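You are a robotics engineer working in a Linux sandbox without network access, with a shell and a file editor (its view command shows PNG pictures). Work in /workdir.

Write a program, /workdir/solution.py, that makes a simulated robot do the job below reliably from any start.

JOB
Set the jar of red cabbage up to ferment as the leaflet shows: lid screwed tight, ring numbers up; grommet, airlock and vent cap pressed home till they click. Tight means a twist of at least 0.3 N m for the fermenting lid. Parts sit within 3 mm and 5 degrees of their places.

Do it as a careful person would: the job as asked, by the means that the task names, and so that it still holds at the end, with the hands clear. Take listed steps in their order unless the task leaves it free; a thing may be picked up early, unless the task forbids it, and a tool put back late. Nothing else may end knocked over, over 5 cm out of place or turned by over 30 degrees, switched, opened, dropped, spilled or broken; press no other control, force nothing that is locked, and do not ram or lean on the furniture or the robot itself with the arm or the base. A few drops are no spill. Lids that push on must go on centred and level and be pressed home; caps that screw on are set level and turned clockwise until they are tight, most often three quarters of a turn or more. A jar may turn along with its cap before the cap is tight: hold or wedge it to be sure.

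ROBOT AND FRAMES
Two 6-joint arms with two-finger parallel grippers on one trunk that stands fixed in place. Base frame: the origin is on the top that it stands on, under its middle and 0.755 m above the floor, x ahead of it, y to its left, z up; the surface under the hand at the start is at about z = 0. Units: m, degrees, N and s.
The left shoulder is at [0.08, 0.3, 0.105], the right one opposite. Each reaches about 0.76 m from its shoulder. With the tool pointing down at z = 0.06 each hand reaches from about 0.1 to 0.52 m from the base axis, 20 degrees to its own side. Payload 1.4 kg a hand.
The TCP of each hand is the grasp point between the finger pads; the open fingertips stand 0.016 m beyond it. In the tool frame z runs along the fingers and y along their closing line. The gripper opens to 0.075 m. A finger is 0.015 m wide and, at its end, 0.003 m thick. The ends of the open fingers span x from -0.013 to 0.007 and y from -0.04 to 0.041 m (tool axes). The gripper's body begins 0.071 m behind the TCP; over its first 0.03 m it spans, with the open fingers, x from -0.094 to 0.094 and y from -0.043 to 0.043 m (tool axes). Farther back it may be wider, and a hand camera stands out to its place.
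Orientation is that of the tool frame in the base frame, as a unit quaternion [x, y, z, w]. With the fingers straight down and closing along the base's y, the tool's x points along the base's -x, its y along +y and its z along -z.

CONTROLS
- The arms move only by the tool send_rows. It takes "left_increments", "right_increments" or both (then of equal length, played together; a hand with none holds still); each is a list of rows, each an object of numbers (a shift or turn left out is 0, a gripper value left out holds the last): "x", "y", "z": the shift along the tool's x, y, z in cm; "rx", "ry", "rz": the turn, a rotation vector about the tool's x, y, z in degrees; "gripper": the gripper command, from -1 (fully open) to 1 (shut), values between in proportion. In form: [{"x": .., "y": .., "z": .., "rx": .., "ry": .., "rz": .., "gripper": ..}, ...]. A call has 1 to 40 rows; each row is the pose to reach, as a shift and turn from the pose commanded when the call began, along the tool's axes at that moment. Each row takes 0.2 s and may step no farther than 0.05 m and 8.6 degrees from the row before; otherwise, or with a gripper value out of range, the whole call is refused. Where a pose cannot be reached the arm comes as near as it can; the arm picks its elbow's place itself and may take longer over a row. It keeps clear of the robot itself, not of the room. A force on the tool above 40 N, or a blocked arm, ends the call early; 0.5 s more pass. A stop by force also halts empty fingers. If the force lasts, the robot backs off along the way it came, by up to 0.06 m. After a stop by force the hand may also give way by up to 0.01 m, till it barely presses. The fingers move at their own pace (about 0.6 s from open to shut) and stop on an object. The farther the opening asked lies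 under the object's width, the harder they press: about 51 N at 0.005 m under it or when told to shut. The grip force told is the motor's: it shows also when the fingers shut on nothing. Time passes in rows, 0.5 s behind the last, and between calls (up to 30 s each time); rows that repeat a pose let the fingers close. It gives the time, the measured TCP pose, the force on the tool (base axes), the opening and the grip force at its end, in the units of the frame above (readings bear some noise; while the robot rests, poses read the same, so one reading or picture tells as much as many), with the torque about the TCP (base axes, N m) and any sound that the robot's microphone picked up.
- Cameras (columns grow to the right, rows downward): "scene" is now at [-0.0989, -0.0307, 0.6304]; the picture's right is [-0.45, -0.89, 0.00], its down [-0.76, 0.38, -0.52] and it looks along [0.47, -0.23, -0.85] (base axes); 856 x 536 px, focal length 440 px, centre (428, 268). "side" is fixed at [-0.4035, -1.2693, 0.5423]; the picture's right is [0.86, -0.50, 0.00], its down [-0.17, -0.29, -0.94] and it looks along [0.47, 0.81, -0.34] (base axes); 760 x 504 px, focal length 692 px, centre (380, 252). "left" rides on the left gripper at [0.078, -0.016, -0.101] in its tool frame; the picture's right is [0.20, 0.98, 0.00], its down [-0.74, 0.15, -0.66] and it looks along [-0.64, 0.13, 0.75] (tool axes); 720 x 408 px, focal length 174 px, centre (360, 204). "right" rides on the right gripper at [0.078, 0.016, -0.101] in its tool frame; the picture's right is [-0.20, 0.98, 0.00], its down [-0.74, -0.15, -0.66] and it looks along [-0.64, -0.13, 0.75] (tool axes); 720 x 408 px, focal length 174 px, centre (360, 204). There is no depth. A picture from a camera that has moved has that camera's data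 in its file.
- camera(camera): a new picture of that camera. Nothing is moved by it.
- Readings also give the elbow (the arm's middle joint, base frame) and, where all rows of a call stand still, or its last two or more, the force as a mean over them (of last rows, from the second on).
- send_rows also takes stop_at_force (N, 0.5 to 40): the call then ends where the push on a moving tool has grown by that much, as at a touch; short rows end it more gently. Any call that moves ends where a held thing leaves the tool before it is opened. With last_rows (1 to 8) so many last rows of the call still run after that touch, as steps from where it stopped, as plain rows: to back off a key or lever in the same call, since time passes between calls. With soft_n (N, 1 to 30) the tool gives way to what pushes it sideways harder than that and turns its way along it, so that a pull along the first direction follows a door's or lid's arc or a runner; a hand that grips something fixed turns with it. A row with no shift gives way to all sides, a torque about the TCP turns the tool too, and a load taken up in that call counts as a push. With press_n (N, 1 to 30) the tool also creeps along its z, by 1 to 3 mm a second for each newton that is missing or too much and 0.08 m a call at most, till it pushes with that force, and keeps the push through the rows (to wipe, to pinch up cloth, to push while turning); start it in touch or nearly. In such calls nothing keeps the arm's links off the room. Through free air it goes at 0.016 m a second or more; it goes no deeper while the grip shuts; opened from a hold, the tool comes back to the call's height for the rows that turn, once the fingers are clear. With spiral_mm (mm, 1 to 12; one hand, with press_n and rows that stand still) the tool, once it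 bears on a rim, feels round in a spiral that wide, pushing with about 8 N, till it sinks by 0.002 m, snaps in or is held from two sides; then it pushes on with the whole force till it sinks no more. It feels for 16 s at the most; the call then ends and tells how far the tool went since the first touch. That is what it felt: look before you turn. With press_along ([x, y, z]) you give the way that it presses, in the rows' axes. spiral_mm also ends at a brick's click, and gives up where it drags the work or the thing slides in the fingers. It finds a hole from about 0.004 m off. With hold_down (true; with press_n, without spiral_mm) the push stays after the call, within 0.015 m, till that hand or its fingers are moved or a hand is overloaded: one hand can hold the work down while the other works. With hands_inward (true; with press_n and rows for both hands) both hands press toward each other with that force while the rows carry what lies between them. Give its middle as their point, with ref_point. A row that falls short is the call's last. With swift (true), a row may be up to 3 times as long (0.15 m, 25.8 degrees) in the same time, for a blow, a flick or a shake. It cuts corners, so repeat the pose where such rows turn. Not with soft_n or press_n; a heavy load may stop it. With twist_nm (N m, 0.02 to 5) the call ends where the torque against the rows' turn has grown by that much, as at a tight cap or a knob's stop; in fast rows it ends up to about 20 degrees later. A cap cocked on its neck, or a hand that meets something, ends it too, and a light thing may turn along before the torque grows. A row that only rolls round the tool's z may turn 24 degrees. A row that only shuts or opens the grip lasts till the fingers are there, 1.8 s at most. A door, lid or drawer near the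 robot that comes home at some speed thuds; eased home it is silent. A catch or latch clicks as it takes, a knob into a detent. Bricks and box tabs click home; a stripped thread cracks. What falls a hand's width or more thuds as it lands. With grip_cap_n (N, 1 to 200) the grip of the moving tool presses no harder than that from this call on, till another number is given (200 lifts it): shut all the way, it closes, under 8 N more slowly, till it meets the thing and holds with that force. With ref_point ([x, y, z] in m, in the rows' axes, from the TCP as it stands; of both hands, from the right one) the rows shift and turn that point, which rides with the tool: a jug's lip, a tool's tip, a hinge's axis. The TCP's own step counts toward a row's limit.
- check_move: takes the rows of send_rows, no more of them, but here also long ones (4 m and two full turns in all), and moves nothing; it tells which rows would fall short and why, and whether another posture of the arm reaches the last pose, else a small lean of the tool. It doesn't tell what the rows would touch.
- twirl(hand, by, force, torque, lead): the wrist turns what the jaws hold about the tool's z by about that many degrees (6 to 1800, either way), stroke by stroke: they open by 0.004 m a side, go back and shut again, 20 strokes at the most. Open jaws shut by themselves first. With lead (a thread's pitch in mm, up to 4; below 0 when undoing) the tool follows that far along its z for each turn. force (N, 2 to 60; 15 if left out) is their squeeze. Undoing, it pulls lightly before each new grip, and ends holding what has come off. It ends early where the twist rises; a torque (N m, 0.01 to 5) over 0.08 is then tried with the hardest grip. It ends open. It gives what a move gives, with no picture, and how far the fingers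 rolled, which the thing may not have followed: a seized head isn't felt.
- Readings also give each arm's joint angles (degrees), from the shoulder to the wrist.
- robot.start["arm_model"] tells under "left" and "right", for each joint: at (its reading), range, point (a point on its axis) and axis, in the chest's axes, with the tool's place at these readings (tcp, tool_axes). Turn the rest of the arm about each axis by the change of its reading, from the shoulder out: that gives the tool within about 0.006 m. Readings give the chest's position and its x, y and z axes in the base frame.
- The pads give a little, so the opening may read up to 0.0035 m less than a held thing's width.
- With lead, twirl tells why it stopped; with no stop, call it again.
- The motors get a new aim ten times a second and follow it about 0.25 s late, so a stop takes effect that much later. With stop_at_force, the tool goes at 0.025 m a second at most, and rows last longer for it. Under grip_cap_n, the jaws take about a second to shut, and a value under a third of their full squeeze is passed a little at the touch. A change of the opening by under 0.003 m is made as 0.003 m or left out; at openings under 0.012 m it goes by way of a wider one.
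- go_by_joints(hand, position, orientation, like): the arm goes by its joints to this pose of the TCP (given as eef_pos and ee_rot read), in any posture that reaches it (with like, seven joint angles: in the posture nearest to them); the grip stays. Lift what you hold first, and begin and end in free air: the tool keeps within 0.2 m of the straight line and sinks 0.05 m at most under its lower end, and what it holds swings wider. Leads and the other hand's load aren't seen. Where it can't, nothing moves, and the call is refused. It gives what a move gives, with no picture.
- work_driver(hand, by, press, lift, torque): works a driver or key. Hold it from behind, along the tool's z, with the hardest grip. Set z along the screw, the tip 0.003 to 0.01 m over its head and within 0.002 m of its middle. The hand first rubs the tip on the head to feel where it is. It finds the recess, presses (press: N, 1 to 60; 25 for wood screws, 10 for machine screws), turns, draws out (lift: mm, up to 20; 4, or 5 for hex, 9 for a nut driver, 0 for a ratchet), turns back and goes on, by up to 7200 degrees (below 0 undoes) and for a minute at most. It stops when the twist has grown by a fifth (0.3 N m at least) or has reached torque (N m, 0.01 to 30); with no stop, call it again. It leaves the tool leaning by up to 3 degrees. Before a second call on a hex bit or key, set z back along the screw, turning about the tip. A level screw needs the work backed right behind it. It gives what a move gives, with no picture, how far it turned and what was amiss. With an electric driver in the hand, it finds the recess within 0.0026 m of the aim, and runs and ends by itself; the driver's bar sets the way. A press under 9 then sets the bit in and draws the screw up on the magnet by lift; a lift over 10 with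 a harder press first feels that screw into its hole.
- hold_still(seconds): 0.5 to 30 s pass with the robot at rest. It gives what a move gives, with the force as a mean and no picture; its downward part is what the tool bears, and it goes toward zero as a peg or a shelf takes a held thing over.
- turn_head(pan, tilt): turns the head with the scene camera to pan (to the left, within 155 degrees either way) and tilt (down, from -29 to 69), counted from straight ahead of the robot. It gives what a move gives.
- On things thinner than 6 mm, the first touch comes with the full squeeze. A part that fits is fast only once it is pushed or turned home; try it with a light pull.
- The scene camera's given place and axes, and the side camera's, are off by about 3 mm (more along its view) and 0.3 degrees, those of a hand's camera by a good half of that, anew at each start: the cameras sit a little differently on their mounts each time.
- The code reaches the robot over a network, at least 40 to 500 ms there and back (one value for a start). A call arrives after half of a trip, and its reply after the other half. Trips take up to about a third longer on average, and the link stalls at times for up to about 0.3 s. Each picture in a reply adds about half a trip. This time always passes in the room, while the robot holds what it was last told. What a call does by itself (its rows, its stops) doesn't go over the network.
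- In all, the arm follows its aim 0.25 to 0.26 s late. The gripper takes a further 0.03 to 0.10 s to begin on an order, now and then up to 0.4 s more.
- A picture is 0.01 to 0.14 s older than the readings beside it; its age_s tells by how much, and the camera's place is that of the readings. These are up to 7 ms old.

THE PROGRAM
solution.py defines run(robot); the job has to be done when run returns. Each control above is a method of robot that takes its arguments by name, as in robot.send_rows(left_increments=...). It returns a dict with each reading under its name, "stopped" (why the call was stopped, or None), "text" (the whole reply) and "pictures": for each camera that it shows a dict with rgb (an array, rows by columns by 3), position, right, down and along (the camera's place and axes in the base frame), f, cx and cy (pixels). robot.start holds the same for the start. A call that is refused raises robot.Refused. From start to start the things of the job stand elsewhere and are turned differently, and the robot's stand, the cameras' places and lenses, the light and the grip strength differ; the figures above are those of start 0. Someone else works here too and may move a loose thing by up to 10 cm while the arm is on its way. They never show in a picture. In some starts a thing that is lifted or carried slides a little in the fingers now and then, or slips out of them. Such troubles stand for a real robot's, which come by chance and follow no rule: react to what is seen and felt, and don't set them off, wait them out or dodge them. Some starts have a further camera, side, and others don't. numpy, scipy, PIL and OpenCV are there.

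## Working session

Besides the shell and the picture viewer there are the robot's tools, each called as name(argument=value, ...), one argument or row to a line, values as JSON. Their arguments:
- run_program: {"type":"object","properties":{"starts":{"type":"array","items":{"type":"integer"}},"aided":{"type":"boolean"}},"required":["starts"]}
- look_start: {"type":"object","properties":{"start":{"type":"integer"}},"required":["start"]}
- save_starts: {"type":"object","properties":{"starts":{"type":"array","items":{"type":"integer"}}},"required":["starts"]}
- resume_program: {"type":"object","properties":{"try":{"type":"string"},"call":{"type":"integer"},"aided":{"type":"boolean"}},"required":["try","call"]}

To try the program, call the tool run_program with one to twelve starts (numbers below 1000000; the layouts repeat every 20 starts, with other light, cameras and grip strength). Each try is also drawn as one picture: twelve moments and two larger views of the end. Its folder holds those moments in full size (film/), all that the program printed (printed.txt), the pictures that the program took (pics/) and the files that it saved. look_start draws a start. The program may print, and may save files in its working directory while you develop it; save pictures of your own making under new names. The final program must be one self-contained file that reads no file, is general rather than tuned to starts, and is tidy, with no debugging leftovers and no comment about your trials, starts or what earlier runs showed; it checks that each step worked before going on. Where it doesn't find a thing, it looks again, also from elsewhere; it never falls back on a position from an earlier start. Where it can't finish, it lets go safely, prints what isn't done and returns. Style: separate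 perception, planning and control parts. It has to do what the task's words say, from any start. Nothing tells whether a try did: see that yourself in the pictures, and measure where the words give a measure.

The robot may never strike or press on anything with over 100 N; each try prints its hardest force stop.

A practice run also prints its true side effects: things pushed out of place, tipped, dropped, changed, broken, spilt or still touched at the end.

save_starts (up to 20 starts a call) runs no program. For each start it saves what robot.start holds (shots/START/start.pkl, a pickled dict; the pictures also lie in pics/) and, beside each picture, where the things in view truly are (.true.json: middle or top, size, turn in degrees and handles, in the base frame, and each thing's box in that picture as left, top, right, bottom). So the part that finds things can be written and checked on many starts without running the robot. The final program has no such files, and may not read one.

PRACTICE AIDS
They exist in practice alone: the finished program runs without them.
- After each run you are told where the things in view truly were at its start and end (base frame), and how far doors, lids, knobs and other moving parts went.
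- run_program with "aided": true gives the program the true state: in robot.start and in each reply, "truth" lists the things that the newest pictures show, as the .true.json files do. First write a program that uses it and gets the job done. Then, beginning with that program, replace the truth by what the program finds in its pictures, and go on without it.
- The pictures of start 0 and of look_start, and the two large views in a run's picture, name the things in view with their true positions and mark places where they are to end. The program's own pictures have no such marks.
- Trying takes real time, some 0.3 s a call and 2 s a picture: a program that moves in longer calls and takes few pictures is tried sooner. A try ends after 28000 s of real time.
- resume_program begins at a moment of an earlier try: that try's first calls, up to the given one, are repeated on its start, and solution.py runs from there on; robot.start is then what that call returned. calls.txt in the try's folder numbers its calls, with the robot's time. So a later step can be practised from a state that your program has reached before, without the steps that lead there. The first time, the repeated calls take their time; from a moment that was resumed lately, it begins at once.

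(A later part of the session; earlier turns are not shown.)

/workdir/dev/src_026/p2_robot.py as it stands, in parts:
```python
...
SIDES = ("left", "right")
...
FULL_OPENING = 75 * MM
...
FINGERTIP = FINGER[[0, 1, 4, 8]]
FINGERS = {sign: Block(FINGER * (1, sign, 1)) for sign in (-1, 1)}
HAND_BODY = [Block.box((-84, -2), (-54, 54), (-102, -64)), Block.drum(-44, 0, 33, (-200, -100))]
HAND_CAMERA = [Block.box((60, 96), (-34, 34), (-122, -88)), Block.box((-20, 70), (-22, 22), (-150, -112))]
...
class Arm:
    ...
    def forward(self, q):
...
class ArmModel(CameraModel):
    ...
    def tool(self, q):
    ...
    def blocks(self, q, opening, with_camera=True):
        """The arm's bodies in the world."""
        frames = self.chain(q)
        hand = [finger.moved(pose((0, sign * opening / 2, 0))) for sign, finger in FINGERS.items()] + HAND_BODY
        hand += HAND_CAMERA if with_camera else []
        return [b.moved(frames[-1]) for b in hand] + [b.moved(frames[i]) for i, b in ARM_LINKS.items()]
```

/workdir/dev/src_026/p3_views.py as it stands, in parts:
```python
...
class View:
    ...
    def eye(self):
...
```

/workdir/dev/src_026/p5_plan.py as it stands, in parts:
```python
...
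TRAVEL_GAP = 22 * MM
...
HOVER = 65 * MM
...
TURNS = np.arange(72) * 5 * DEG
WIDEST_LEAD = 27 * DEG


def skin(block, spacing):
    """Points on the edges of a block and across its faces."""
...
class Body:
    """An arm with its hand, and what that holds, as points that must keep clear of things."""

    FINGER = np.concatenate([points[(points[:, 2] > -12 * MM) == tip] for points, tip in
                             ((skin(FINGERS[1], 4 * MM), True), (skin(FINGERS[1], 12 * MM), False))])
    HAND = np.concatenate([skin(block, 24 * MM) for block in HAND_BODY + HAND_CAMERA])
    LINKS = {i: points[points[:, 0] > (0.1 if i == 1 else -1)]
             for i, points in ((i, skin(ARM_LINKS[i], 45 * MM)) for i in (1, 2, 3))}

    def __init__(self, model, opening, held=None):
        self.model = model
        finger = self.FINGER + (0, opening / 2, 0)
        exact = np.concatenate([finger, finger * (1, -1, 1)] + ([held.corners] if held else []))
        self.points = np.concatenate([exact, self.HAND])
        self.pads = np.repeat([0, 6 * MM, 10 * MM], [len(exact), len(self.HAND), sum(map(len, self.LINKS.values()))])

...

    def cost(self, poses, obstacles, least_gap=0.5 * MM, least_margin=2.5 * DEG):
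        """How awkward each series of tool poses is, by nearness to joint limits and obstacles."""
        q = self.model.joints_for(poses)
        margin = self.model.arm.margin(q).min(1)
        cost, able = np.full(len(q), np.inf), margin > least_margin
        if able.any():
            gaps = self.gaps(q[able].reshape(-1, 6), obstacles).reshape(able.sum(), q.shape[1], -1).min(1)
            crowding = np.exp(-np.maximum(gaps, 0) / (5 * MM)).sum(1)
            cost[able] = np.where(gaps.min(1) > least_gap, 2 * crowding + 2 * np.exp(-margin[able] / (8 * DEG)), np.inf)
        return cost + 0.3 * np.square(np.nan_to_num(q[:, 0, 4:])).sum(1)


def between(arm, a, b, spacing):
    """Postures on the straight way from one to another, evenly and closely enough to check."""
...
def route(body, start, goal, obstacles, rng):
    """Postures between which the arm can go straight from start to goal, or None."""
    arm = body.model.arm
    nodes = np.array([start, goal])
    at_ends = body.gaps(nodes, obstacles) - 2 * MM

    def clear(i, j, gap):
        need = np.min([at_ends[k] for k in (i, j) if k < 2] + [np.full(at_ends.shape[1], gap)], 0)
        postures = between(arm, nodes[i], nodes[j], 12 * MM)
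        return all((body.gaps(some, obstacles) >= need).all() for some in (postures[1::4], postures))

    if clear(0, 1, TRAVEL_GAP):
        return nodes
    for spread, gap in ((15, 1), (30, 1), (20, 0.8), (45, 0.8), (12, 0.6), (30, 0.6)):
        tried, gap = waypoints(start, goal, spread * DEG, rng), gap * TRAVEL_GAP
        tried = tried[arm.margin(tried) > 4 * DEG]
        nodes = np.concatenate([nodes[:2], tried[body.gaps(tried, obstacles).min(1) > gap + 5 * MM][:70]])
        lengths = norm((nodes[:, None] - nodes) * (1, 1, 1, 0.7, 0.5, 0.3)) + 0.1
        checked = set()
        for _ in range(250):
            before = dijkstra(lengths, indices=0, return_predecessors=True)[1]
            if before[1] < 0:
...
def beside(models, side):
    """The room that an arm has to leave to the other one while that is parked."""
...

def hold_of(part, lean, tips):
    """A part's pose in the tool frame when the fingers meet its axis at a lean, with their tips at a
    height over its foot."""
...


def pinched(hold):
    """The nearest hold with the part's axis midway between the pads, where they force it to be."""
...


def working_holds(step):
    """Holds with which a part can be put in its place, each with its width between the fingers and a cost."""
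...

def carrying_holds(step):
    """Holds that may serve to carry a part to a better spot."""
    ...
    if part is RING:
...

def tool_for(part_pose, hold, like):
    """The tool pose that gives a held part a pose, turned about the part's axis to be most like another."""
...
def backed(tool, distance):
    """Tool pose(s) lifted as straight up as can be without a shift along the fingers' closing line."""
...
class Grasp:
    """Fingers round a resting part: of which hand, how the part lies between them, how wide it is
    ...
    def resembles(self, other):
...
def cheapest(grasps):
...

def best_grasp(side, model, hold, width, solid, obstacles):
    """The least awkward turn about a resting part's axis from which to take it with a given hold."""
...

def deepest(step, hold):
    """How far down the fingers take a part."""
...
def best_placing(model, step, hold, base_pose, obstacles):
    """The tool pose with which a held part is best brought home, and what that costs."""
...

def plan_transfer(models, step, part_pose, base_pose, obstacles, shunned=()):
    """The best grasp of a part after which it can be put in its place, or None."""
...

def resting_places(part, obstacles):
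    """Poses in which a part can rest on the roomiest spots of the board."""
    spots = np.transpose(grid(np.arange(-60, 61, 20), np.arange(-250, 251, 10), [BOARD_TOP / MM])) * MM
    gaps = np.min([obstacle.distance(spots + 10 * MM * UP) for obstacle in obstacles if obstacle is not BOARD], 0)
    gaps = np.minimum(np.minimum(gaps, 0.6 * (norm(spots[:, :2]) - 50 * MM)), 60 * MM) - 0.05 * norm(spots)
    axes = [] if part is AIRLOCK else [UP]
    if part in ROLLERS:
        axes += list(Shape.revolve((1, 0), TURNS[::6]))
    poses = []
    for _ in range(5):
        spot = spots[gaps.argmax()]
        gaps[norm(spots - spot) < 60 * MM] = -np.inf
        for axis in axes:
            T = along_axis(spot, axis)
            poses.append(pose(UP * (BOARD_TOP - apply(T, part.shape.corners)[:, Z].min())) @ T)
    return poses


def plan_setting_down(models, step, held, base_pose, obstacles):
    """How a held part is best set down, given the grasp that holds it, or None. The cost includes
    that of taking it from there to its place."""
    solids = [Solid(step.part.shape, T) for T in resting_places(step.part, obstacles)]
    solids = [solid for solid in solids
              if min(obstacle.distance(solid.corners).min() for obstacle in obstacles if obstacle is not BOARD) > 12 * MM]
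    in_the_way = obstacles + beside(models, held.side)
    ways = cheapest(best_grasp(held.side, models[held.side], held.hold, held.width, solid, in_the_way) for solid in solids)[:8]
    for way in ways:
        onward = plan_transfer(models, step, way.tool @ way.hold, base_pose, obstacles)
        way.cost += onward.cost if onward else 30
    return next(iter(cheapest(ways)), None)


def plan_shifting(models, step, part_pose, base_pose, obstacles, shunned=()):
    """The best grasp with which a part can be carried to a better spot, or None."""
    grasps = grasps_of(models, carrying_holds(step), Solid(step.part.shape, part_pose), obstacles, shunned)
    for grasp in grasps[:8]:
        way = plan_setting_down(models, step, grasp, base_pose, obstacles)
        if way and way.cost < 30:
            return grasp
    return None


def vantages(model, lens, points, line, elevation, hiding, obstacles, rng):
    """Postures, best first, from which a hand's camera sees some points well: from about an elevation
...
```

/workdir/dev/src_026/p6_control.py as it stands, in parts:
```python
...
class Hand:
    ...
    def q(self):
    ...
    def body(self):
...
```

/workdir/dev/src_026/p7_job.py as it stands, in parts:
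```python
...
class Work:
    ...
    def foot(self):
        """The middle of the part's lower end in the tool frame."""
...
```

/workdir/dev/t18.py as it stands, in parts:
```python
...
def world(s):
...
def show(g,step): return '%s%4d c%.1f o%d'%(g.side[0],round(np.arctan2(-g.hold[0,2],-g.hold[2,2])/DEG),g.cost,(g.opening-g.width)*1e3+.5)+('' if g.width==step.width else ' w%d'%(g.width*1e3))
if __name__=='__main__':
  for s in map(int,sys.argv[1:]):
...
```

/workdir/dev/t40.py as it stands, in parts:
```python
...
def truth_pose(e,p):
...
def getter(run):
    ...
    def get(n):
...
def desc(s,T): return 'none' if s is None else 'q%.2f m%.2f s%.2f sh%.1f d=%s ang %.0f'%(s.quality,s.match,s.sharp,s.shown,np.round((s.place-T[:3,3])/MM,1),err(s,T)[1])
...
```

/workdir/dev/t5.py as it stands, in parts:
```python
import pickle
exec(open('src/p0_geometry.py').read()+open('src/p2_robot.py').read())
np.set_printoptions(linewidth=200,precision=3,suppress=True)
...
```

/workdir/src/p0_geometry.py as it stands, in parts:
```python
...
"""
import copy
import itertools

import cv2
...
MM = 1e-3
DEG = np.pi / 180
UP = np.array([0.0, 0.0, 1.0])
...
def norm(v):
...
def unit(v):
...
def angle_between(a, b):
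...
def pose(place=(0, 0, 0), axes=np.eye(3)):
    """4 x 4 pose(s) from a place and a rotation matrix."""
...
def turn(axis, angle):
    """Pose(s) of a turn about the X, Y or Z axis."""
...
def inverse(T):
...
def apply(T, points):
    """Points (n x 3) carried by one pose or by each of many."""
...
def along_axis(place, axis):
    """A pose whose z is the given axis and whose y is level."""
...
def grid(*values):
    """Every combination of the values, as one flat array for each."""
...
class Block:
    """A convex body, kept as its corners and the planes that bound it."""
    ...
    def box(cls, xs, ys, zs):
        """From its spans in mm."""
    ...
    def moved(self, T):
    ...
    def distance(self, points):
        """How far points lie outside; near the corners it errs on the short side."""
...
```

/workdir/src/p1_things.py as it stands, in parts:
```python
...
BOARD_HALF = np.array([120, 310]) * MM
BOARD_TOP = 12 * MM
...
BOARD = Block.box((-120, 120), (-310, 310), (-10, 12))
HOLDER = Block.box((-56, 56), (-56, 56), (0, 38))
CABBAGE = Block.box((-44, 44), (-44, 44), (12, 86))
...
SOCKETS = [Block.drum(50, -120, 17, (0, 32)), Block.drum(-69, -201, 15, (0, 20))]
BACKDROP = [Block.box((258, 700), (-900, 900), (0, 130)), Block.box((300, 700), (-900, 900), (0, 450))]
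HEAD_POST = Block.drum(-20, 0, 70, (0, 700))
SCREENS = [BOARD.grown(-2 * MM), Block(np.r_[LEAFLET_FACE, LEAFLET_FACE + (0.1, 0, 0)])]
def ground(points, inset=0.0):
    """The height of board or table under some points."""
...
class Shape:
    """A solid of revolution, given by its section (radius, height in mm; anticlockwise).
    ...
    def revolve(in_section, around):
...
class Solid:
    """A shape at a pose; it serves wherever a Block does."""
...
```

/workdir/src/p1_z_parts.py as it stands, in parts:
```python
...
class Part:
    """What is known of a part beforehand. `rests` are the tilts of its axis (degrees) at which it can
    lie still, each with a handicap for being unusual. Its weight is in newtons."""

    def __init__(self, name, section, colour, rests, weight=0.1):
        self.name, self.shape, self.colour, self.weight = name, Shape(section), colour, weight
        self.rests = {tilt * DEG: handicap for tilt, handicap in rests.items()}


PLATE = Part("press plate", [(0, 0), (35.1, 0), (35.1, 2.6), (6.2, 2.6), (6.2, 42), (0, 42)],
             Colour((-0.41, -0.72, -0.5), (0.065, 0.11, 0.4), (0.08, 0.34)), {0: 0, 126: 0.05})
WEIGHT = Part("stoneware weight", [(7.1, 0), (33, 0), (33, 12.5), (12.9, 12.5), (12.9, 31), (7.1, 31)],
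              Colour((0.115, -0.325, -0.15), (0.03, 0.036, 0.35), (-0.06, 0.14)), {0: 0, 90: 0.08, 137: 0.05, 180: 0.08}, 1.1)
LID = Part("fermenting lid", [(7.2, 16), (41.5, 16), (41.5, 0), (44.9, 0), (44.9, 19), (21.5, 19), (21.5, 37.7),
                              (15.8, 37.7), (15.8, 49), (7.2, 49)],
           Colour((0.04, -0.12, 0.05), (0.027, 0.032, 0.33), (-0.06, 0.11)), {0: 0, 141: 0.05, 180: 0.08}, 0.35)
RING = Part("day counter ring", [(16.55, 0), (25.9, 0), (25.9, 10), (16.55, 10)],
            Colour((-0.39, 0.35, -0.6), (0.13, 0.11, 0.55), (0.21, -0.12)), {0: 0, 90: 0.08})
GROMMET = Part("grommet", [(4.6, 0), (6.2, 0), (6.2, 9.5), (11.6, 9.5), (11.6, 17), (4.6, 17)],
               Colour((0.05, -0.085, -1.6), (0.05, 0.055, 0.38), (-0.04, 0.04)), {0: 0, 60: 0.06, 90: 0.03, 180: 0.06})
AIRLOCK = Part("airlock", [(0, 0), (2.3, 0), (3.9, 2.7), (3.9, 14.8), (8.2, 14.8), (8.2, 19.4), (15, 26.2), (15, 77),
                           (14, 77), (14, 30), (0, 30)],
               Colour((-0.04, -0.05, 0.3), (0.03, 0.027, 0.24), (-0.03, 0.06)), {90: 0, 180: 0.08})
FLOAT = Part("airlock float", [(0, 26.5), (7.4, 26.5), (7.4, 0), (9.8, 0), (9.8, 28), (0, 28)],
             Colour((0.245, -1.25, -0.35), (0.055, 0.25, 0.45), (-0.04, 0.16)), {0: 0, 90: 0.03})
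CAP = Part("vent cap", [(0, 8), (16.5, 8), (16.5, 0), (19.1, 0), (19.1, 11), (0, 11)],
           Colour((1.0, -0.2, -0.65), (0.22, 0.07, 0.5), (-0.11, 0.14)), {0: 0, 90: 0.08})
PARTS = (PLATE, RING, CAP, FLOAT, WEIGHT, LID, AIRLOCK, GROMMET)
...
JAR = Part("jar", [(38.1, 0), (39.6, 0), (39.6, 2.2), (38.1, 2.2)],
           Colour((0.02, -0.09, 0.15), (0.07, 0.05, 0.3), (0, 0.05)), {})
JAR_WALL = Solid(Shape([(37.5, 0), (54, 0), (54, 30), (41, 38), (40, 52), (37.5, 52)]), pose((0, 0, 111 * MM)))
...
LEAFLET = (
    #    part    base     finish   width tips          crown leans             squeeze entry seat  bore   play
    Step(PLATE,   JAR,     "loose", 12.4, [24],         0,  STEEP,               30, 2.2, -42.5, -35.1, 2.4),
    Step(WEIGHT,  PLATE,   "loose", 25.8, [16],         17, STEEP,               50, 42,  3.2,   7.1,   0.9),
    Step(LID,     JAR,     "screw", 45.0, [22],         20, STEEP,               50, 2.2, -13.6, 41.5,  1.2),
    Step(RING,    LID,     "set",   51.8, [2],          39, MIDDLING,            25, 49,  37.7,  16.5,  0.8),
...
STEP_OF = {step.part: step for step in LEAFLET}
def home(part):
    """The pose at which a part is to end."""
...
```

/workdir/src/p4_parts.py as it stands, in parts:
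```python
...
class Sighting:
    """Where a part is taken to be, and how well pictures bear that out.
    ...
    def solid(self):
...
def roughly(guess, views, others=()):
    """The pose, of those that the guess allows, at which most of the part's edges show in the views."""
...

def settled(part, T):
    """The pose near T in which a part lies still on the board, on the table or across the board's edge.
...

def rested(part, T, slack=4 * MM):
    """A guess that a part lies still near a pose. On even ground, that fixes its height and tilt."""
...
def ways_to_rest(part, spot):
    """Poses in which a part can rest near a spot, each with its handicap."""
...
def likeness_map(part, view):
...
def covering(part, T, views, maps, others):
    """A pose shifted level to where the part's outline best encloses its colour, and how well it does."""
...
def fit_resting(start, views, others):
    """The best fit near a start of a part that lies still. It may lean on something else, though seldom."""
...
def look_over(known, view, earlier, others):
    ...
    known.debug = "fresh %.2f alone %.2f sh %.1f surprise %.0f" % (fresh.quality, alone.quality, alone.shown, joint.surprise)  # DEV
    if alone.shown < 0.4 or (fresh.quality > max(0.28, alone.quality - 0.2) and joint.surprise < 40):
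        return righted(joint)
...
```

```bash
cd /workdir && export OMP_NUM_THREADS=1 OPENBLAS_NUM_THREADS=1; sed -i 's/if alone.shown < 0.4 or (fresh.quality > max(0.28,/if alone.shown < 0.25 or (fresh.quality > max(0.25,/' src/p4_parts.py; cat > dev/t43.py <<'E'
import sys; B=sys.argv[1:]; sys.argv=sys.argv[:1]
from t41 import *
r,part,ns=B[0].split(':'); run=glob.glob(f'/workdir/dev/set/*start{r}.pkl')[0].split('/')[-1][:-4]; D,get=getter(run); p=[x for x in PARTS if x.name.endswith(part)][0]
V=[get(int(n)) for n in ns.split(',')]; T=truth_pose(V[0].e,p); print(V[0].e['truth'][p.name],T[:3,3]/MM); ims=[]
spot=T[:3,3]*(1,1,0)+UP*.018
maps=[cv2.GaussianBlur(likeness_map(p,v),(0,0),1) for v in V]
ways=sorted([(*covering(p,W,V,maps,SCREENS),h,W) for W,h in ways_to_rest(p,spot)],key=lambda w:w[2]-w[1])
for W,sc,h,W0 in ways[:8]:
    st=roughly(Sighting(p,W,rested(p,W,3*MM).cov),V,SCREENS); f=fit_resting(st,V,SCREENS); print('%.2f'%sc,W0[:3,3]/MM,W[:3,3]/MM,W[:3,2],'->',desc(f,T),f.axis)
print('settled truth',settled(p,T)[:3,3]/MM,settled(p,T)[:3,2])
E
python3 dev/t43.py 51:cap:161,10,0
```

```text
{'name': 'vent cap', 'centre': [0.388, -0.324, 0.012], 'size': [0.04, 0.04, 0.011], 'yaw': -19.0, 'tilt': 19, 'foot_top_z': [-0.002, 0.025], 'at': 486} [ 138. -254.   12.]
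0.53 [ 125.309 -254.      14.622] [ 134.309 -254.      14.622] [0.391 0.    0.921] -> q0.73 m0.74 s0.72 sh3.0 d=[ 0.   0.3 -1.3] ang 1 [0.301 0.001 0.954]
0.50 [ 138.216 -254.       8.36 ] [ 138.216 -254.       8.36 ] [-0.122  0.     0.993] -> q0.58 m0.61 s0.55 sh2.3 d=[ 0.2 -0.4 -5.9] ang 18 [-0.015 -0.012  1.   ]
0.56 [ 139.77 -254.     19.1 ] [ 130.77 -254.     19.1 ] [-1.  0.  0.] -> q0.72 m0.84 s0.64 sh2.9 d=[-7.2  1.2  7. ] ang 71 [-0.995  0.101  0.004]
0.56 [ 136.23 -254.     19.1 ] [ 130.23 -254.     19.1 ] [1. 0. 0.] -> q0.65 m0.81 s0.54 sh2.8 d=[-8.5  1.   7.3] ang 72 [ 0.995 -0.098 -0.011]
0.50 [ 136.365 -253.323   19.1  ] [ 130.365 -253.323   19.1  ] [ 0.924 -0.383  0.   ] -> q0.63 m0.79 s0.52 sh2.7 d=[-7.7  1.3  7.1] ang 73 [ 0.974 -0.223 -0.038]
0.50 [ 139.635 -254.677   19.1  ] [ 130.635 -251.677   19.1  ] [-0.924  0.383  0.   ] -> q0.68 m0.83 s0.59 sh2.9 d=[-7.   1.4  7. ] ang 71 [-0.985  0.175  0.005]
0.42 [ 139.635 -253.323   19.1  ] [ 130.635 -253.323   19.1  ] [-0.924 -0.383  0.   ] -> q0.48 m0.59 s0.41 sh2.6 d=[-7.4  0.6  6.3] ang 70 [-0.937 -0.35   0.019]
0.40 [ 136.365 -254.677   19.1  ] [ 133.365 -251.677   19.1  ] [0.924 0.383 0.   ] -> q0.53 m0.64 s0.45 sh3.0 d=[-6.2  1.   7.1] ang 72 [ 0.983  0.183 -0.013]
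settled truth [ 138.576 -254.       5.5  ] [0. 0. 1.]
```

```bash
cd /workdir && export OMP_NUM_THREADS=1 OPENBLAS_NUM_THREADS=1; python3 - <<'E'
s=open('src/p4_parts.py').read()
a=s.index('def settled(part, T):'); b=s.index('def rested(')
s=s[:a]+'''def toppled(shape, T, inset):
    """The pose near T in which a shape lies still on the board, on the table or across the board's edge.
    Where it is nearly in balance, its tilt is left as it is."""
    axis, centre = T[:3, Z], apply(T, [shape.centre_of_mass])[0]
    hinge = unit(np.cross(UP, axis))
    if abs(axis[Z]) > np.cos(35 * DEG):
        hinge = np.eye(3)[1 - (np.abs(centre[:2]) - BOARD_HALF).argmax()]
    outward = np.cross(hinge, UP)
    tilt, changes = np.round(np.arctan2(axis @ outward, axis[Z]) / DEG) * DEG, np.arange(-12, 13) * DEG
    for _ in range(3):
        poses = pose(centre, np.c_[outward, hinge, UP]) @ turn(Y, tilt + changes) @ pose(-shape.centre_of_mass)
        points = apply(poses, shape.surface)
        lifts = (ground(points, inset) - points[..., Z]).max(1)
        best = (lifts + 0.13 * shape.radius * np.abs(changes)).argmin()
        tilt += changes[best]
        if abs(changes[best]) < changes[-1]:
            break
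    return pose(UP * lifts[best]) @ poses[best]


def settled(part, T):
    """The same for a part whose place is known only so well that it may be just on the board's edge or just off it."""
    near_edge = abs((np.abs(T[:2, 3]) - BOARD_HALF).max()) < part.shape.reach + 4 * MM
    return min((toppled(part.shape, T, inset * MM) for inset in ((-2, 3) if near_edge else (0,))),
               key=lambda S: abs(S[Z, 3] - T[Z, 3]) + part.shape.radius * angle_between(S[:3, Z], T[:3, Z]))


'''+s[b:]
open('src/p4_parts.py','w').write(s)
s=open('src/p1_z_parts.py').read()
s=s.replace("(0.21, -0.12)), {0: 0, 90: 0.08})","(0.21, -0.12)), {0: 0, 90: 0.12})").replace("(-0.11, 0.14)), {0: 0, 90: 0.08})","(-0.11, 0.14)), {0: 0, 90: 0.12, 180: 0.08})")
open('src/p1_z_parts.py','w').write(s)
E
python3 dev/t43.py 51:cap:161,10,0; (python3 dev/t40.py looks > /tmp/t40.txt 2>&1 &)
```

```text
{'name': 'vent cap', 'centre': [0.388, -0.324, 0.012], 'size': [0.04, 0.04, 0.011], 'yaw': -19.0, 'tilt': 19, 'foot_top_z': [-0.002, 0.025], 'at': 486} [ 138. -254.   12.]
0.60 [ 125.424 -254.      15.734] [ 134.424 -254.      15.734] [0.326 0.    0.946] -> q0.68 m0.75 s0.63 sh3.0 d=[-0.6  0.4 -0.5] ang 2 [0.3   0.002 0.954]
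0.48 [ 138.  -254.     5.5] [ 141.  -254.     5.5] [0. 0. 1.] -> q0.64 m0.61 s0.66 sh2.3 d=[-0.4 -0.3 -5.4] ang 17 [-0.026 -0.01   1.   ]
0.56 [ 139.77 -254.     19.1 ] [ 130.77 -254.     19.1 ] [-1.  0.  0.] -> q0.72 m0.84 s0.64 sh2.9 d=[-7.2  1.2  7. ] ang 71 [-0.995  0.101  0.004]
0.56 [ 136.23 -254.     19.1 ] [ 130.23 -254.     19.1 ] [1. 0. 0.] -> q0.65 m0.81 s0.54 sh2.8 d=[-8.5  1.   7.3] ang 72 [ 0.995 -0.098 -0.011]
0.51 [ 126.72  -254.      12.953] [ 135.72  -254.      12.953] [-0.407  0.    -0.914] -> q0.56 m0.77 s0.42 sh3.0 d=[-0.3  0.4 -0.4] ang 144 [-0.298 -0.004 -0.955]
0.48 [ 138.  -254.     5.5] [ 141.  -254.     5.5] [ 0.  0. -1.] -> q0.57 m0.67 s0.51 sh2.4 d=[-0.4 -0.4 -4.5] ang 158 [ 0.049  0.027 -0.998]
0.50 [ 136.365 -253.323   19.1  ] [ 130.365 -253.323   19.1  ] [ 0.924 -0.383  0.   ] -> q0.63 m0.79 s0.52 sh2.7 d=[-7.7  1.3  7.1] ang 73 [ 0.974 -0.223 -0.038]
0.50 [ 139.635 -254.677   19.1  ] [ 130.635 -251.677   19.1  ] [-0.924  0.383  0.   ] -> q0.68 m0.83 s0.59 sh2.9 d=[-7.   1.4  7. ] ang 71 [-0.985  0.175  0.005]
settled truth [ 137.971 -254.      11.701] [0.342 0.    0.94 ]
```

```bash
cd /workdir && python3 - <<'E'
s=open('src/p2_robot.py').read()
s=s.replace('''HAND_BODY = [''','''HEEL = Block.box((-95, -50), (0, 25), (-72, -49))  # Only the finger on the tool's +y side has one.
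HAND_BODY = [''')
s=s.replace('''        hand = [finger.moved(pose((0, sign * opening / 2, 0))) for sign, finger in FINGERS.items()] + HAND_BODY
        hand += HAND_CAMERA if with_camera else []
''','''        hand = [block.moved(pose((0, sign * opening / 2, 0))) for sign, block in (*FINGERS.items(), (1, HEEL))]
        hand += HAND_BODY + (HAND_CAMERA if with_camera else [])
''')
open('src/p2_robot.py','w').write(s)

s=open('src/p5_plan.py').read()
s=s.replace('''    HAND = np.concatenate([skin(block, 24 * MM) for block in HAND_BODY + HAND_CAMERA])
''','''    HEEL = skin(HEEL, 12 * MM)
    HAND = np.concatenate([skin(block, 24 * MM) for block in HAND_BODY + HAND_CAMERA])
''')
s=s.replace('''        finger = self.FINGER + (0, opening / 2, 0)
        exact = np.concatenate([finger, finger * (1, -1, 1)] + ([held.corners] if held else []))
''','''        finger, heel = (points + (0, opening / 2, 0) for points in (self.FINGER, self.HEEL))
        exact = np.concatenate([finger, finger * (1, -1, 1), heel] + ([held.corners] if held else []))
''')
s=s.replace("crowding = np.exp(-np.maximum(gaps, 0) / (5 * MM)).sum(1)","crowding = np.exp(-np.maximum(gaps, least_gap) / (5 * MM)).sum(1)")

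# route: clearance grows with the distance from the ends
s=s.replace('''    at_ends = body.gaps(nodes, obstacles) - 2 * MM

    def clear(i, j, gap):
        need = np.min([at_ends[k] for k in (i, j) if k < 2] + [np.full(at_ends.shape[1], gap)], 0)
        postures = between(arm, nodes[i], nodes[j], 12 * MM)
        return all((body.gaps(some, obstacles) >= need).all() for some in (postures[1::4], postures))

    if clear(0, 1, TRAVEL_GAP):
        return nodes
''','''    at_ends, ends = body.gaps(nodes, obstacles) - 2 * MM, arm.forward(nodes)[:, :3, 3]

    def clear(i, j, gap):
        """Near an end that has less than the gap, it is enough that the room grows."""
        postures = between(arm, nodes[i], nodes[j], 12 * MM)
        gone = norm(arm.forward(postures)[:, None, :3, 3] - ends)
        need = np.minimum((at_ends + gone[..., None] * (gap - 0.6 * TRAVEL_GAP) / (35 * MM)).min(1), gap)
        return all((body.gaps(postures[some], obstacles) >= need[some]).all() for some in (slice(1, None, 4), slice(None)))

    if clear(0, 1, TRAVEL_GAP):
        return nodes
''')

a=s.index('def hold_of('); b=s.index('def pinched(')
s=s[:a]+'''def hold_at(part, lean, height, depth):
    """A part's pose in the tool frame when its axis crosses the pads at a lean, a height over its foot
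    and a depth beyond the TCP."""
    down = np.array([np.sin(lean), 0, np.cos(lean)])
    return pose((2 * MM, 0, depth) + down * (height - part.shape.height / 2)) @ turn(Y, np.pi + lean)


def hold_of(part, lean, tips):
    """The same, by the height of the fingertips over its foot."""
    depth = (10 if abs(lean) < 45 * DEG else 7) * MM
    return hold_at(part, lean, tips + ((FINGERTIP - (2 * MM, 0, depth)) @ (np.sin(lean), 0, np.cos(lean))).max(), depth)


'''+s[b:]

a=s.index('def carrying_holds('); b=s.index('def tool_for(')
s=s[:a]+'''def carrying_holds(part):
    """Holds that may serve to carry a part to a better spot, likewise."""
    leans, holds = np.arange(-180, 180, 12) * DEG, []
    for number, (width, low, high) in enumerate(part.waists):
        heights = np.linspace(low + 1.5 * MM, high - 1.5 * MM, 5 if high - low > 20 * MM else 3)
        for lean, height, depth in itertools.product(leans, heights, (7 * MM, 11.5 * MM)):
            off_middle = abs(2 * height - low - high) / (high - low)
            holds.append((hold_at(part, lean, height, depth), width, 0.6 * number + 0.5 * off_middle + (depth > 10 * MM)))
    if part in (GROMMET, FLOAT):
        holds += [(pose((2 * MM, 0, depth * MM)) @ turn(X, angle * DEG), part.shape.height, depth / 5 - 1)
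                  for angle in (-90, 90) for depth in (8, 12)]
    if part is RING:
        inner, outer = part.shape.section[:2, 0]
        holds += [(pose((0, sign * (inner + outer) / 2, 0)) @ hold_at(part, lean, height, 10 * MM), outer - inner, 0.5)
                  for lean in leans for sign in (-1, 1) for height in [part.shape.height * (np.cos(lean) > 0)]
                  if abs(np.cos(lean)) > 0.7]
    return holds


'''+s[b:]

a=s.index('def best_grasp('); b=s.index('def deepest(')
s=s[:a]+'''def best_grasp(side, model, hold, width, solid, obstacles, limits=ROOMY):
    """The least awkward turn about a resting part's axis from which to take it with a given hold."""
    tools = solid.T @ turn(Z, TURNS) @ inverse(hold)
    tips = apply(tools, np.r_[FINGERTIP + (0, width / 2, 0), FINGERTIP - (0, width / 2, 0)])
    tools = tools[(tools[:, Z, Z] < -0.5) & ((tips[..., Z] - ground(tips)).min(1) > limits[0])]
    best = Grasp(side, hold, width)
    for spare, surcharge in ((18 * MM, 0), (9 * MM, 0.7)) if len(tools) else ():
        opening = min(FULL_OPENING, width + spare)
        ways = np.stack([backed(tools, distance) for distance in (0, 20 * MM, HOVER)], 1)
        cost = Body(model, opening).cost(ways, obstacles + [solid], *limits) + surcharge + 4 * np.square(tools[:, Z, Y])
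        if cost.min() < best.cost:
            best = Grasp(side, hold, width, tools[cost.argmin()], opening, cost.min())
    return best


'''+s[b:]
s=s.replace("def cost(self, poses, obstacles, least_gap=0.5 * MM, least_margin=2.5 * DEG):","def cost(self, poses, obstacles, least_gap=ROOMY[0], least_margin=ROOMY[1]):")
s=s.replace("WIDEST_LEAD = 27 * DEG\n","WIDEST_LEAD = 27 * DEG\nROOMY, CRAMPED = (0.5 * MM, 2.5 * DEG), (-2 * MM, 1.2 * DEG)  # The least gap to things and angle to joint limits.\n")

a=s.index('def plan_transfer('); b=s.index('def vantages(')
s=s[:a]+'''def resting_places(part, obstacles):
    """Poses in which a part can rest on the roomiest spots of the board: as it is to end, or on its side."""
    obstacles = [obstacle for obstacle in obstacles if obstacle is not BOARD]
    spots = np.transpose(grid(np.arange(-70, 71, 10), np.arange(-260, 261, 10), [BOARD_TOP / MM + 10])) * MM
    gaps = np.min([obstacle.distance(spots) for obstacle in obstacles], 0)
    gaps = np.minimum(np.minimum(gaps, 0.6 * (norm(spots[:, :2]) - 50 * MM)), 60 * MM) - 0.05 * norm(spots)
    tilts = [tilt for tilt in part.rests if tilt < 150 * DEG and (tilt == 0 or tilt > 80 * DEG)]
    axes = [Shape.revolve((np.sin(tilt), np.cos(tilt)), heading) for tilt in tilts for heading in TURNS[::6 if tilt else 72]]
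    poses = []
    for _ in range(6):
        spot = spots[gaps.argmax()]
        gaps[norm(spots - spot) < 60 * MM] = -np.inf
        for axis in axes:
            T = along_axis(spot, axis)
            T = pose(UP * (BOARD_TOP - apply(T, part.shape.surface)[:, Z].min())) @ T
            if min(obstacle.distance(apply(T, part.shape.corners)).min() for obstacle in obstacles) > 12 * MM:
                poses.append(T)
    return poses


class Planner:
    """Finds how a step's part gets to its place: straight, or by way of a better spot. Grasps like
    the shunned ones count as worse."""

    DETOUR = 30

    def __init__(self, models, step, base_pose, obstacles, shunned=()):
        self.models, self.step, self.base_pose, self.obstacles, self.shunned = models, step, base_pose, obstacles, shunned
        self.in_the_way = {side: obstacles + beside(models, side) for side in SIDES}
        self.holds, self.placing_costs, self.onward_costs = working_holds(step), {}, {}

    @functools.cached_property
    def places(self):
        return resting_places(self.step.part, self.obstacles)

    def grasp(self, side, hold, width, T, limits):
        return best_grasp(side, self.models[side], hold, width, Solid(self.step.part.shape, T), self.in_the_way[side], limits)

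    def grasps(self, holds, T, limits):
        """The ways to take the part from a pose with some holds, best first."""
        found = []
        for side, (hold, width, surcharge) in itertools.product(SIDES, holds):
            grasp = self.grasp(side, hold, width, T, limits)
            if np.isfinite(grasp.cost):
                grasp.cost += surcharge + 2 * sum(grasp.resembles(other) for other in self.shunned)
                found.append(grasp)
        return cheapest(found)

    def transfer(self, T, limits=ROOMY):
        """The best grasp after which the part can be put in its place, or None."""
        grasps = self.grasps(self.holds, T, limits)
        for grasp in grasps:
            key = grasp.side, grasp.hold.tobytes()
            if key not in self.placing_costs:
                self.placing_costs[key] = best_placing(self.models[grasp.side], self.step, grasp.hold, self.base_pose,
                                                       self.obstacles)[1]
            grasp.cost += self.placing_costs[key]
        return next(iter(cheapest(grasps)), None)

    def onward_cost(self, T):
        """What it costs to bring the part to its place from a spot."""
        if T.tobytes() not in self.onward_costs:
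            onward = self.transfer(T)
            self.onward_costs[T.tobytes()] = onward.cost if onward else self.DETOUR + 10 * angle_between(T[:3, Z], UP)
        return self.onward_costs[T.tobytes()]

    def setting_down(self, held, limits=CRAMPED):
        """How the part is best set down from the grasp that holds it, or None."""
        ways = [(self.grasp(held.side, held.hold, held.width, T, limits), T) for T in self.places]
        ways = sorted(((way, T) for way, T in ways if np.isfinite(way.cost)),
                      key=lambda pair: pair[0].cost + 2 * angle_between(pair[1][:3, Z], UP))
        for number, (way, T) in enumerate(ways):
            way.cost += self.onward_cost(T)
            if number >= 4 and min(way.cost for way, _ in ways[:number + 1]) < self.DETOUR or number == 15:
                ways = ways[:number + 1]
                break
        return next(iter(cheapest(way for way, _ in ways)), None)

    def shifting(self, T, limits=ROOMY):
        """The best grasp with which the part can be carried to a better spot, or None."""
        holds, options = carrying_holds(self.step.part), []
        for low, high in ((0, 0.55), (0.55, 1.2), (1.2, np.inf)):
            tried = []
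            for grasp in self.grasps([hold for hold in holds if low <= hold[2] < high], T, limits):
                if len(tried) < 8 and not any(grasp.resembles(other) for other in tried):
                    tried.append(grasp)
                    way = self.setting_down(grasp, limits)
                    grasp.cost += way.cost if way else np.inf
                    if way and way.cost < self.DETOUR:
                        return grasp
            options += tried
        return next(iter(cheapest(options)), None)

    def plan(self, T):
        """The grasp to begin with, and whether the part can go straight to its place with it; or None."""
        for limits, way in itertools.product((ROOMY, CRAMPED), (self.transfer, self.shifting)):
            grasp = way(T, limits)
            if grasp:
                return grasp, way == self.transfer
        return None


'''+s[b:]
open('src/p5_plan.py','w').write(s)

s=open('src/p0_geometry.py').read()
s=s.replace("import copy\nimport itertools","import copy\nimport functools\nimport itertools")
open('src/p0_geometry.py','w').write(s)

s=open('src/p1_z_parts.py').read()
s=s.replace('''    """What is known of a part beforehand. `rests` are the tilts of its axis (degrees) at which it can
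    lie still, each with a handicap for being unusual. Its weight is in newtons."""

    def __init__(self, name, section, colour, rests, weight=0.1):
        self.name, self.shape, self.colour, self.weight = name, Shape(section), colour, weight
        self.rests = {tilt * DEG: handicap for tilt, handicap in rests.items()}
''','''    """What is known of a part beforehand. `rests` are the tilts of its axis (degrees) at which it can
    lie still, each with a handicap for being unusual. `waists` are the stretches by which it can be
    carried (width, from and to; in mm). Its weight is in newtons."""

    def __init__(self, name, section, colour, rests, waists, weight=0.1):
        self.name, self.shape, self.colour, self.weight = name, Shape(section), colour, weight
        self.rests = {tilt * DEG: handicap for tilt, handicap in rests.items()}
        self.waists = np.array(waists) * MM
''')
s=s.replace("{0: 0, 126: 0.05})","\n             {0: 0, 126: 0.05}, [(12.4, 22, 40)])")
s=s.replace("{0: 0, 90: 0.08, 137: 0.05, 180: 0.08}, 1.1)","\n              {0: 0, 90: 0.08, 137: 0.05, 180: 0.08}, [(25.8, 17, 29), (66, 2, 11)], 1.1)")
s=s.replace("{0: 0, 141: 0.05, 180: 0.08}, 0.35)","\n           {0: 0, 141: 0.05, 180: 0.08}, [(45, 23, 37), (31.6, 39, 48)], 0.35)")
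s=s.replace("{0: 0, 90: 0.12})","{0: 0, 90: 0.12}, [(51.8, 0, 10)])")
s=s.replace("{0: 0, 60: 0.06, 90: 0.03, 180: 0.06})","\n               {0: 0, 60: 0.06, 90: 0.03, 180: 0.06}, [(23.2, 9.5, 17), (12.4, 0, 7)])")
s=s.replace("{90: 0, 180: 0.08})","\n               {90: 0, 180: 0.08}, [(30, 28, 74), (7.8, 2, 9)])")
s=s.replace("{0: 0, 90: 0.03})","{0: 0, 90: 0.03}, [(19.8, 3, 25)])")
s=s.replace("{0: 0, 90: 0.12, 180: 0.08})","{0: 0, 90: 0.12, 180: 0.08}, [(38.2, 0, 11)])")
s=s.replace("(0, 0.05)), {})","(0, 0.05)), {}, [])").replace(", \n",",\n")
open('src/p1_z_parts.py','w').write(s)
E
cat > dev/t46.py <<'E'
"""planner stress test: t46.py moved|dropped N [part]"""
import sys; B=sys.argv[1:]+['']; sys.argv=sys.argv[:1]
from t18 import *
from multiprocessing import Pool
def case(seed):
    rng=np.random.default_rng(seed); s=seed%20; st,base,models,loose=world(s)
    steps=[x for x in LEAFLET if B[2] in x.part.name+'.']; step=steps[(seed//20+seed)%len(steps)]; k=LEAFLET.index(step); p=step.part
    stack={JAR:home(JAR),**{x.part:home(x.part) for x in LEAFLET[:k]}}; loose={x.part:loose[x.part] for x in LEAFLET[k:] if x.part in loose}
    if p not in loose: return None
    T0=loose.pop(p); obs=[BOARD,HOLDER,CABBAGE,JAR_WALL,*SOCKETS,*BACKDROP,HEAD_POST.moved(base)]+[Solid(q.shape,x) for q,x in (*loose.items(),*stack.items()) if q is not JAR]
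    for _ in range(200):
        d=Shape.revolve((rng.uniform(.03,.1),0),rng.uniform(0,7))
        if B[0]=='moved': T=settled(p,pose(d)@T0)
        else:
            c=T0[:3,3]*rng.uniform()+d; c[2]=.018; w=ways_to_rest(p,c); tilts=list(p.rests); tilt=tilts[rng.integers(len(tilts))]
            if p in(RING,FLOAT) and rng.uniform()<.3: tilt=np.pi
            T=settled(p,along_axis(c,Shape.revolve((np.sin(tilt),np.cos(tilt)),rng.uniform(0,7))))
        if min(o.distance(apply(T,p.shape.surface)).min() for o in obs[1:])>.004 and abs(T[0,3])<.2: break
    return s,base,models,step,T,obs,stack,loose
def job(seed):
    c=case(seed)
    if c is None: return
    s,base,models,step,T,obs,stack,loose=c; t0=time.process_time(); line='%4d L%-2d %-8s %s t%.0f:'%(seed,s,step.part.name.split()[-1],np.round(T[:3,3]/MM),angle_between(T[:3,2],UP)/DEG); kind='fail'
    P=Planner(models,step,stack[step.base],obs)
    for n in range(4):
        r=P.plan(T)
        if r is None: line+=' NONE'; break
        line+=' '+show(r[0],step)
        if r[1]: kind='direct' if n==0 else 'shift%d'%n; break
        w=P.setting_down(r[0]); T=w.tool@w.hold; line+=' -> %s t%.0f'%(np.round(T[:2,3]/MM),angle_between(T[:3,2],UP)/DEG)
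    return step.part.name,kind,line+' %.0fs'%(time.process_time()-t0)
if __name__=='__main__':
    R=[]
    for r in Pool(2).imap(job,range(int(B[1]))):
        if r:
            R.append(r)
            if r[1]!='direct': print(r[1],r[2],flush=True)
    import collections
    for p in STEP_OF: print(p.name,dict(collections.Counter(r[1] for r in R if r[0]==p.name)))
E
sleep 200; grep -v Warn /tmp/t40.txt | grep -v "^again\|^moved"
```

```text
(no output)
```

```bash
cd /workdir && sleep 45; grep -v Warn /tmp/t40.txt | grep -v "^again\|^moved"; pgrep -f t40.py
```

```text
survey plate    n 18 pos med 0.6 p90 1.5 max 3.8 | ang med 0.8 p90 1.2 max 2 | q med 0.93 min 0.81 | 1.50s
survey ring     n 18 pos med 0.7 p90 1.2 max 3.3 | ang med 0.5 p90 1.1 max 1 | q med 0.85 min 0.73 | 1.95s
survey cap      n 18 pos med 0.8 p90 1.5 max 2.4 | ang med 1.0 p90 2.1 max 2 | q med 0.89 min 0.65 | 1.72s
survey float    n 18 pos med 0.8 p90 1.2 max 1.5 | ang med 0.9 p90 2.5 max 5 | q med 0.87 min 0.00 | 1.49s
survey weight   n 18 pos med 1.1 p90 1.8 max 3.1 | ang med 1.3 p90 1.5 max 2 | q med 0.77 min 0.49 | 4.27s
survey lid      n 18 pos med 1.0 p90 1.4 max 1.6 | ang med 0.5 p90 0.9 max 1 | q med 0.90 min 0.83 | 2.43s
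survey airlock  n 18 pos med 1.5 p90 2.6 max 5.1 | ang med 0.3 p90 1.4 max 2 | q med 0.77 min 0.53 | 2.77s
survey grommet  n 18 pos med 0.8 p90 1.2 max 1.5 | ang med 0.4 p90 0.7 max 1 | q med 0.79 min 0.65 | 2.46s
look   plate    n 54 pos med 1.4 p90 3.4 max 5.4 | ang med 0.4 p90 0.7 max 2 | q med 0.85 min 0.72 | 0.22s
look   ring     n 59 pos med 1.1 p90 2.1 max 2.9 | ang med 0.6 p90 1.1 max 2 | q med 0.80 min 0.66 | 0.24s
look   cap      n 70 pos med 1.3 p90 2.5 max 5.5 | ang med 1.1 p90 1.7 max 2 | q med 0.82 min 0.55 | 0.39s
look   float    n 43 pos med 1.3 p90 2.1 max 4.1 | ang med 0.8 p90 1.4 max 2 | q med 0.82 min 0.66 | 0.21s
look   weight   n 56 pos med 0.9 p90 1.9 max 3.1 | ang med 0.8 p90 1.1 max 2 | q med 0.79 min 0.58 | 0.37s
look   lid      n 54 pos med 1.1 p90 2.0 max 3.0 | ang med 0.4 p90 0.6 max 1 | q med 0.81 min 0.64 | 0.36s
look   airlock  n 49 pos med 1.6 p90 4.4 max 7.2 | ang med 0.5 p90 1.7 max 4 | q med 0.73 min 0.53 | 0.54s
look   grommet  n 54 pos med 1.1 p90 1.7 max 2.5 | ang med 0.5 p90 1.1 max 2 | q med 0.77 min 0.57 | 0.55s
survey start51 float 0 none
look start52 plate 13 q0.80 m0.80 s0.80 sh2.0 d=[ 0.9  5.3 -0.1] ang 0 fresh 0.80 alone 0.79 sh 1.0 surprise 1
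look start60 airlock 92 q0.76 m0.64 s0.84 sh2.0 d=[ 1.9  6.4 -0.6] ang 0 fresh 0.73 alone 0.75 sh 1.0 surprise 5
look start60 airlock 93 q0.73 m0.60 s0.82 sh3.0 d=[ 2.   6.9 -0.5] ang 0 fresh 0.65 alone 0.69 sh 1.0 surprise 9
survey start64 airlock 0 q0.53 m0.54 s0.53 sh3.7 d=[-3.9 -0.9  3.3] ang 2
look start70 cap 163 q0.79 m0.66 s0.88 sh1.0 d=[ 2.8 -4.1 -2.3] ang 0 fresh 0.54 alone 0.79 sh 1.0 surprise 4
look start77 airlock 89 q0.63 m0.60 s0.64 sh2.8 d=[-2.6  0.1  3.8] ang 2 fresh 0.66 alone 0.69 sh 1.0 surprise 6
look start77 airlock 91 q0.60 m0.49 s0.67 sh3.0 d=[-3.1  0.8  3.8] ang 2 fresh 0.58 alone 0.67 sh 1.0 surprise 6
```

```bash
cd /workdir && export OMP_NUM_THREADS=1 OPENBLAS_NUM_THREADS=1; time timeout 560 python3 dev/t46.py moved 240
```

```text
fail    4 L4  grommet  [-178. -296.    8.] t0: NONE 7s
shift1   21 L1  float    [-137. -293.   14.] t0: r -12 c7.4 o18 -> [  10. -190.] t0 r  36 c2.5 o18 7s
shift1   26 L6  ring     [ -81. -278.   17.] t0: r   0 c10.4 o18 w9 -> [-60. 140.] t0 r  25 c2.9 o18 4s
shift1   42 L2  grommet  [-128. -287.   11.] t0: r -12 c11.4 o18 -> [-60. 140.] t0 l  25 c3.6 o18 4s
fail   52 L12 float    [-192. -217.   10.] t90: r-180 c50.2 o18 w28 -> [  10. -190.] t90 r-180 c49.9 o18 w28 -> [  10. -190.] t90 r-180 c49.9 o18 w28 -> [  10. -190.] t90 r-180 c49.9 o18 w28 -> [  10. -190.] t90 40s
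shift1  101 L1  lid      [-146.  330.   32.] t9: r -48 c9.7 o18 -> [ 40. 200.] t0 r  30 c3.5 o18 4s
shift1  103 L3  grommet  [ 82. -43.  20.] t0: r -36 c10.4 o18 -> [ -70. -130.] t0 l  32 c3.8 o18 10s
shift1  121 L1  cap      [-122. -214.   17.] t9: r -36 c10.8 o18 -> [  10. -190.] t0 r  36 c3.1 o18 7s
shift1  128 L8  float    [-139. -239.   14.] t0: r -24 c9.2 o18 -> [  10. -190.] t0 r  36 c2.5 o18 6s
shift1  129 L9  cap      [85. -8. 18.] t0: r -36 c13.3 o9 -> [  10. -190.] t0 r  36 c3.1 o18 8s
fail  151 L11 float    [-154. -258.   14.] t0: NONE 5s
shift1  181 L1  float    [-146. -289.   14.] t0: r -12 c7.3 o18 -> [  10. -190.] t0 r  36 c2.5 o18 7s
shift1  186 L6  ring     [-109. -311.   17.] t0: r -12 c12.9 o18 w9 -> [  0. 150.] t0 l  25 c2.9 o18 4s
shift1  206 L6  plate    [-199.  223.   21.] t0: l -24 c7.0 o18 -> [ -0. 150.] t0 l  22 c1.2 o18 8s
fail  212 L12 float    [-178.  -99.   10.] t90: l -84 c49.5 o18 -> [  0. 150.] t90 l -84 c49.5 o18 -> [  0. 150.] t90 l -84 c49.5 o18 -> [  0. 150.] t90 l -84 c49.5 o18 -> [  0. 150.] t90 52s
shift1  218 L18 grommet  [-153. -280.    8.] t0: r -24 c11.4 o18 -> [  10. -190.] t0 r  25 c3.6 o18 9s
shift1  223 L3  lid      [-190.  282.   24.] t0: r  48 c5.6 o18 -> [-40. 200.] t0 r  22 c3.3 o18 6s
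press plate {'direct': 30, 'shift1': 1}
stoneware weight {'direct': 30}
fermenting lid {'direct': 29, 'shift1': 2}
day counter ring {'direct': 28, 'shift1': 2}
grommet {'fail': 1, 'direct': 25, 'shift1': 3}
airlock {'direct': 30}
airlock float {'direct': 23, 'shift1': 3, 'fail': 3}
vent cap {'direct': 28, 'shift1': 2}
real	2m45.735s
user	5m7.653s
sys	0m1.130s
```

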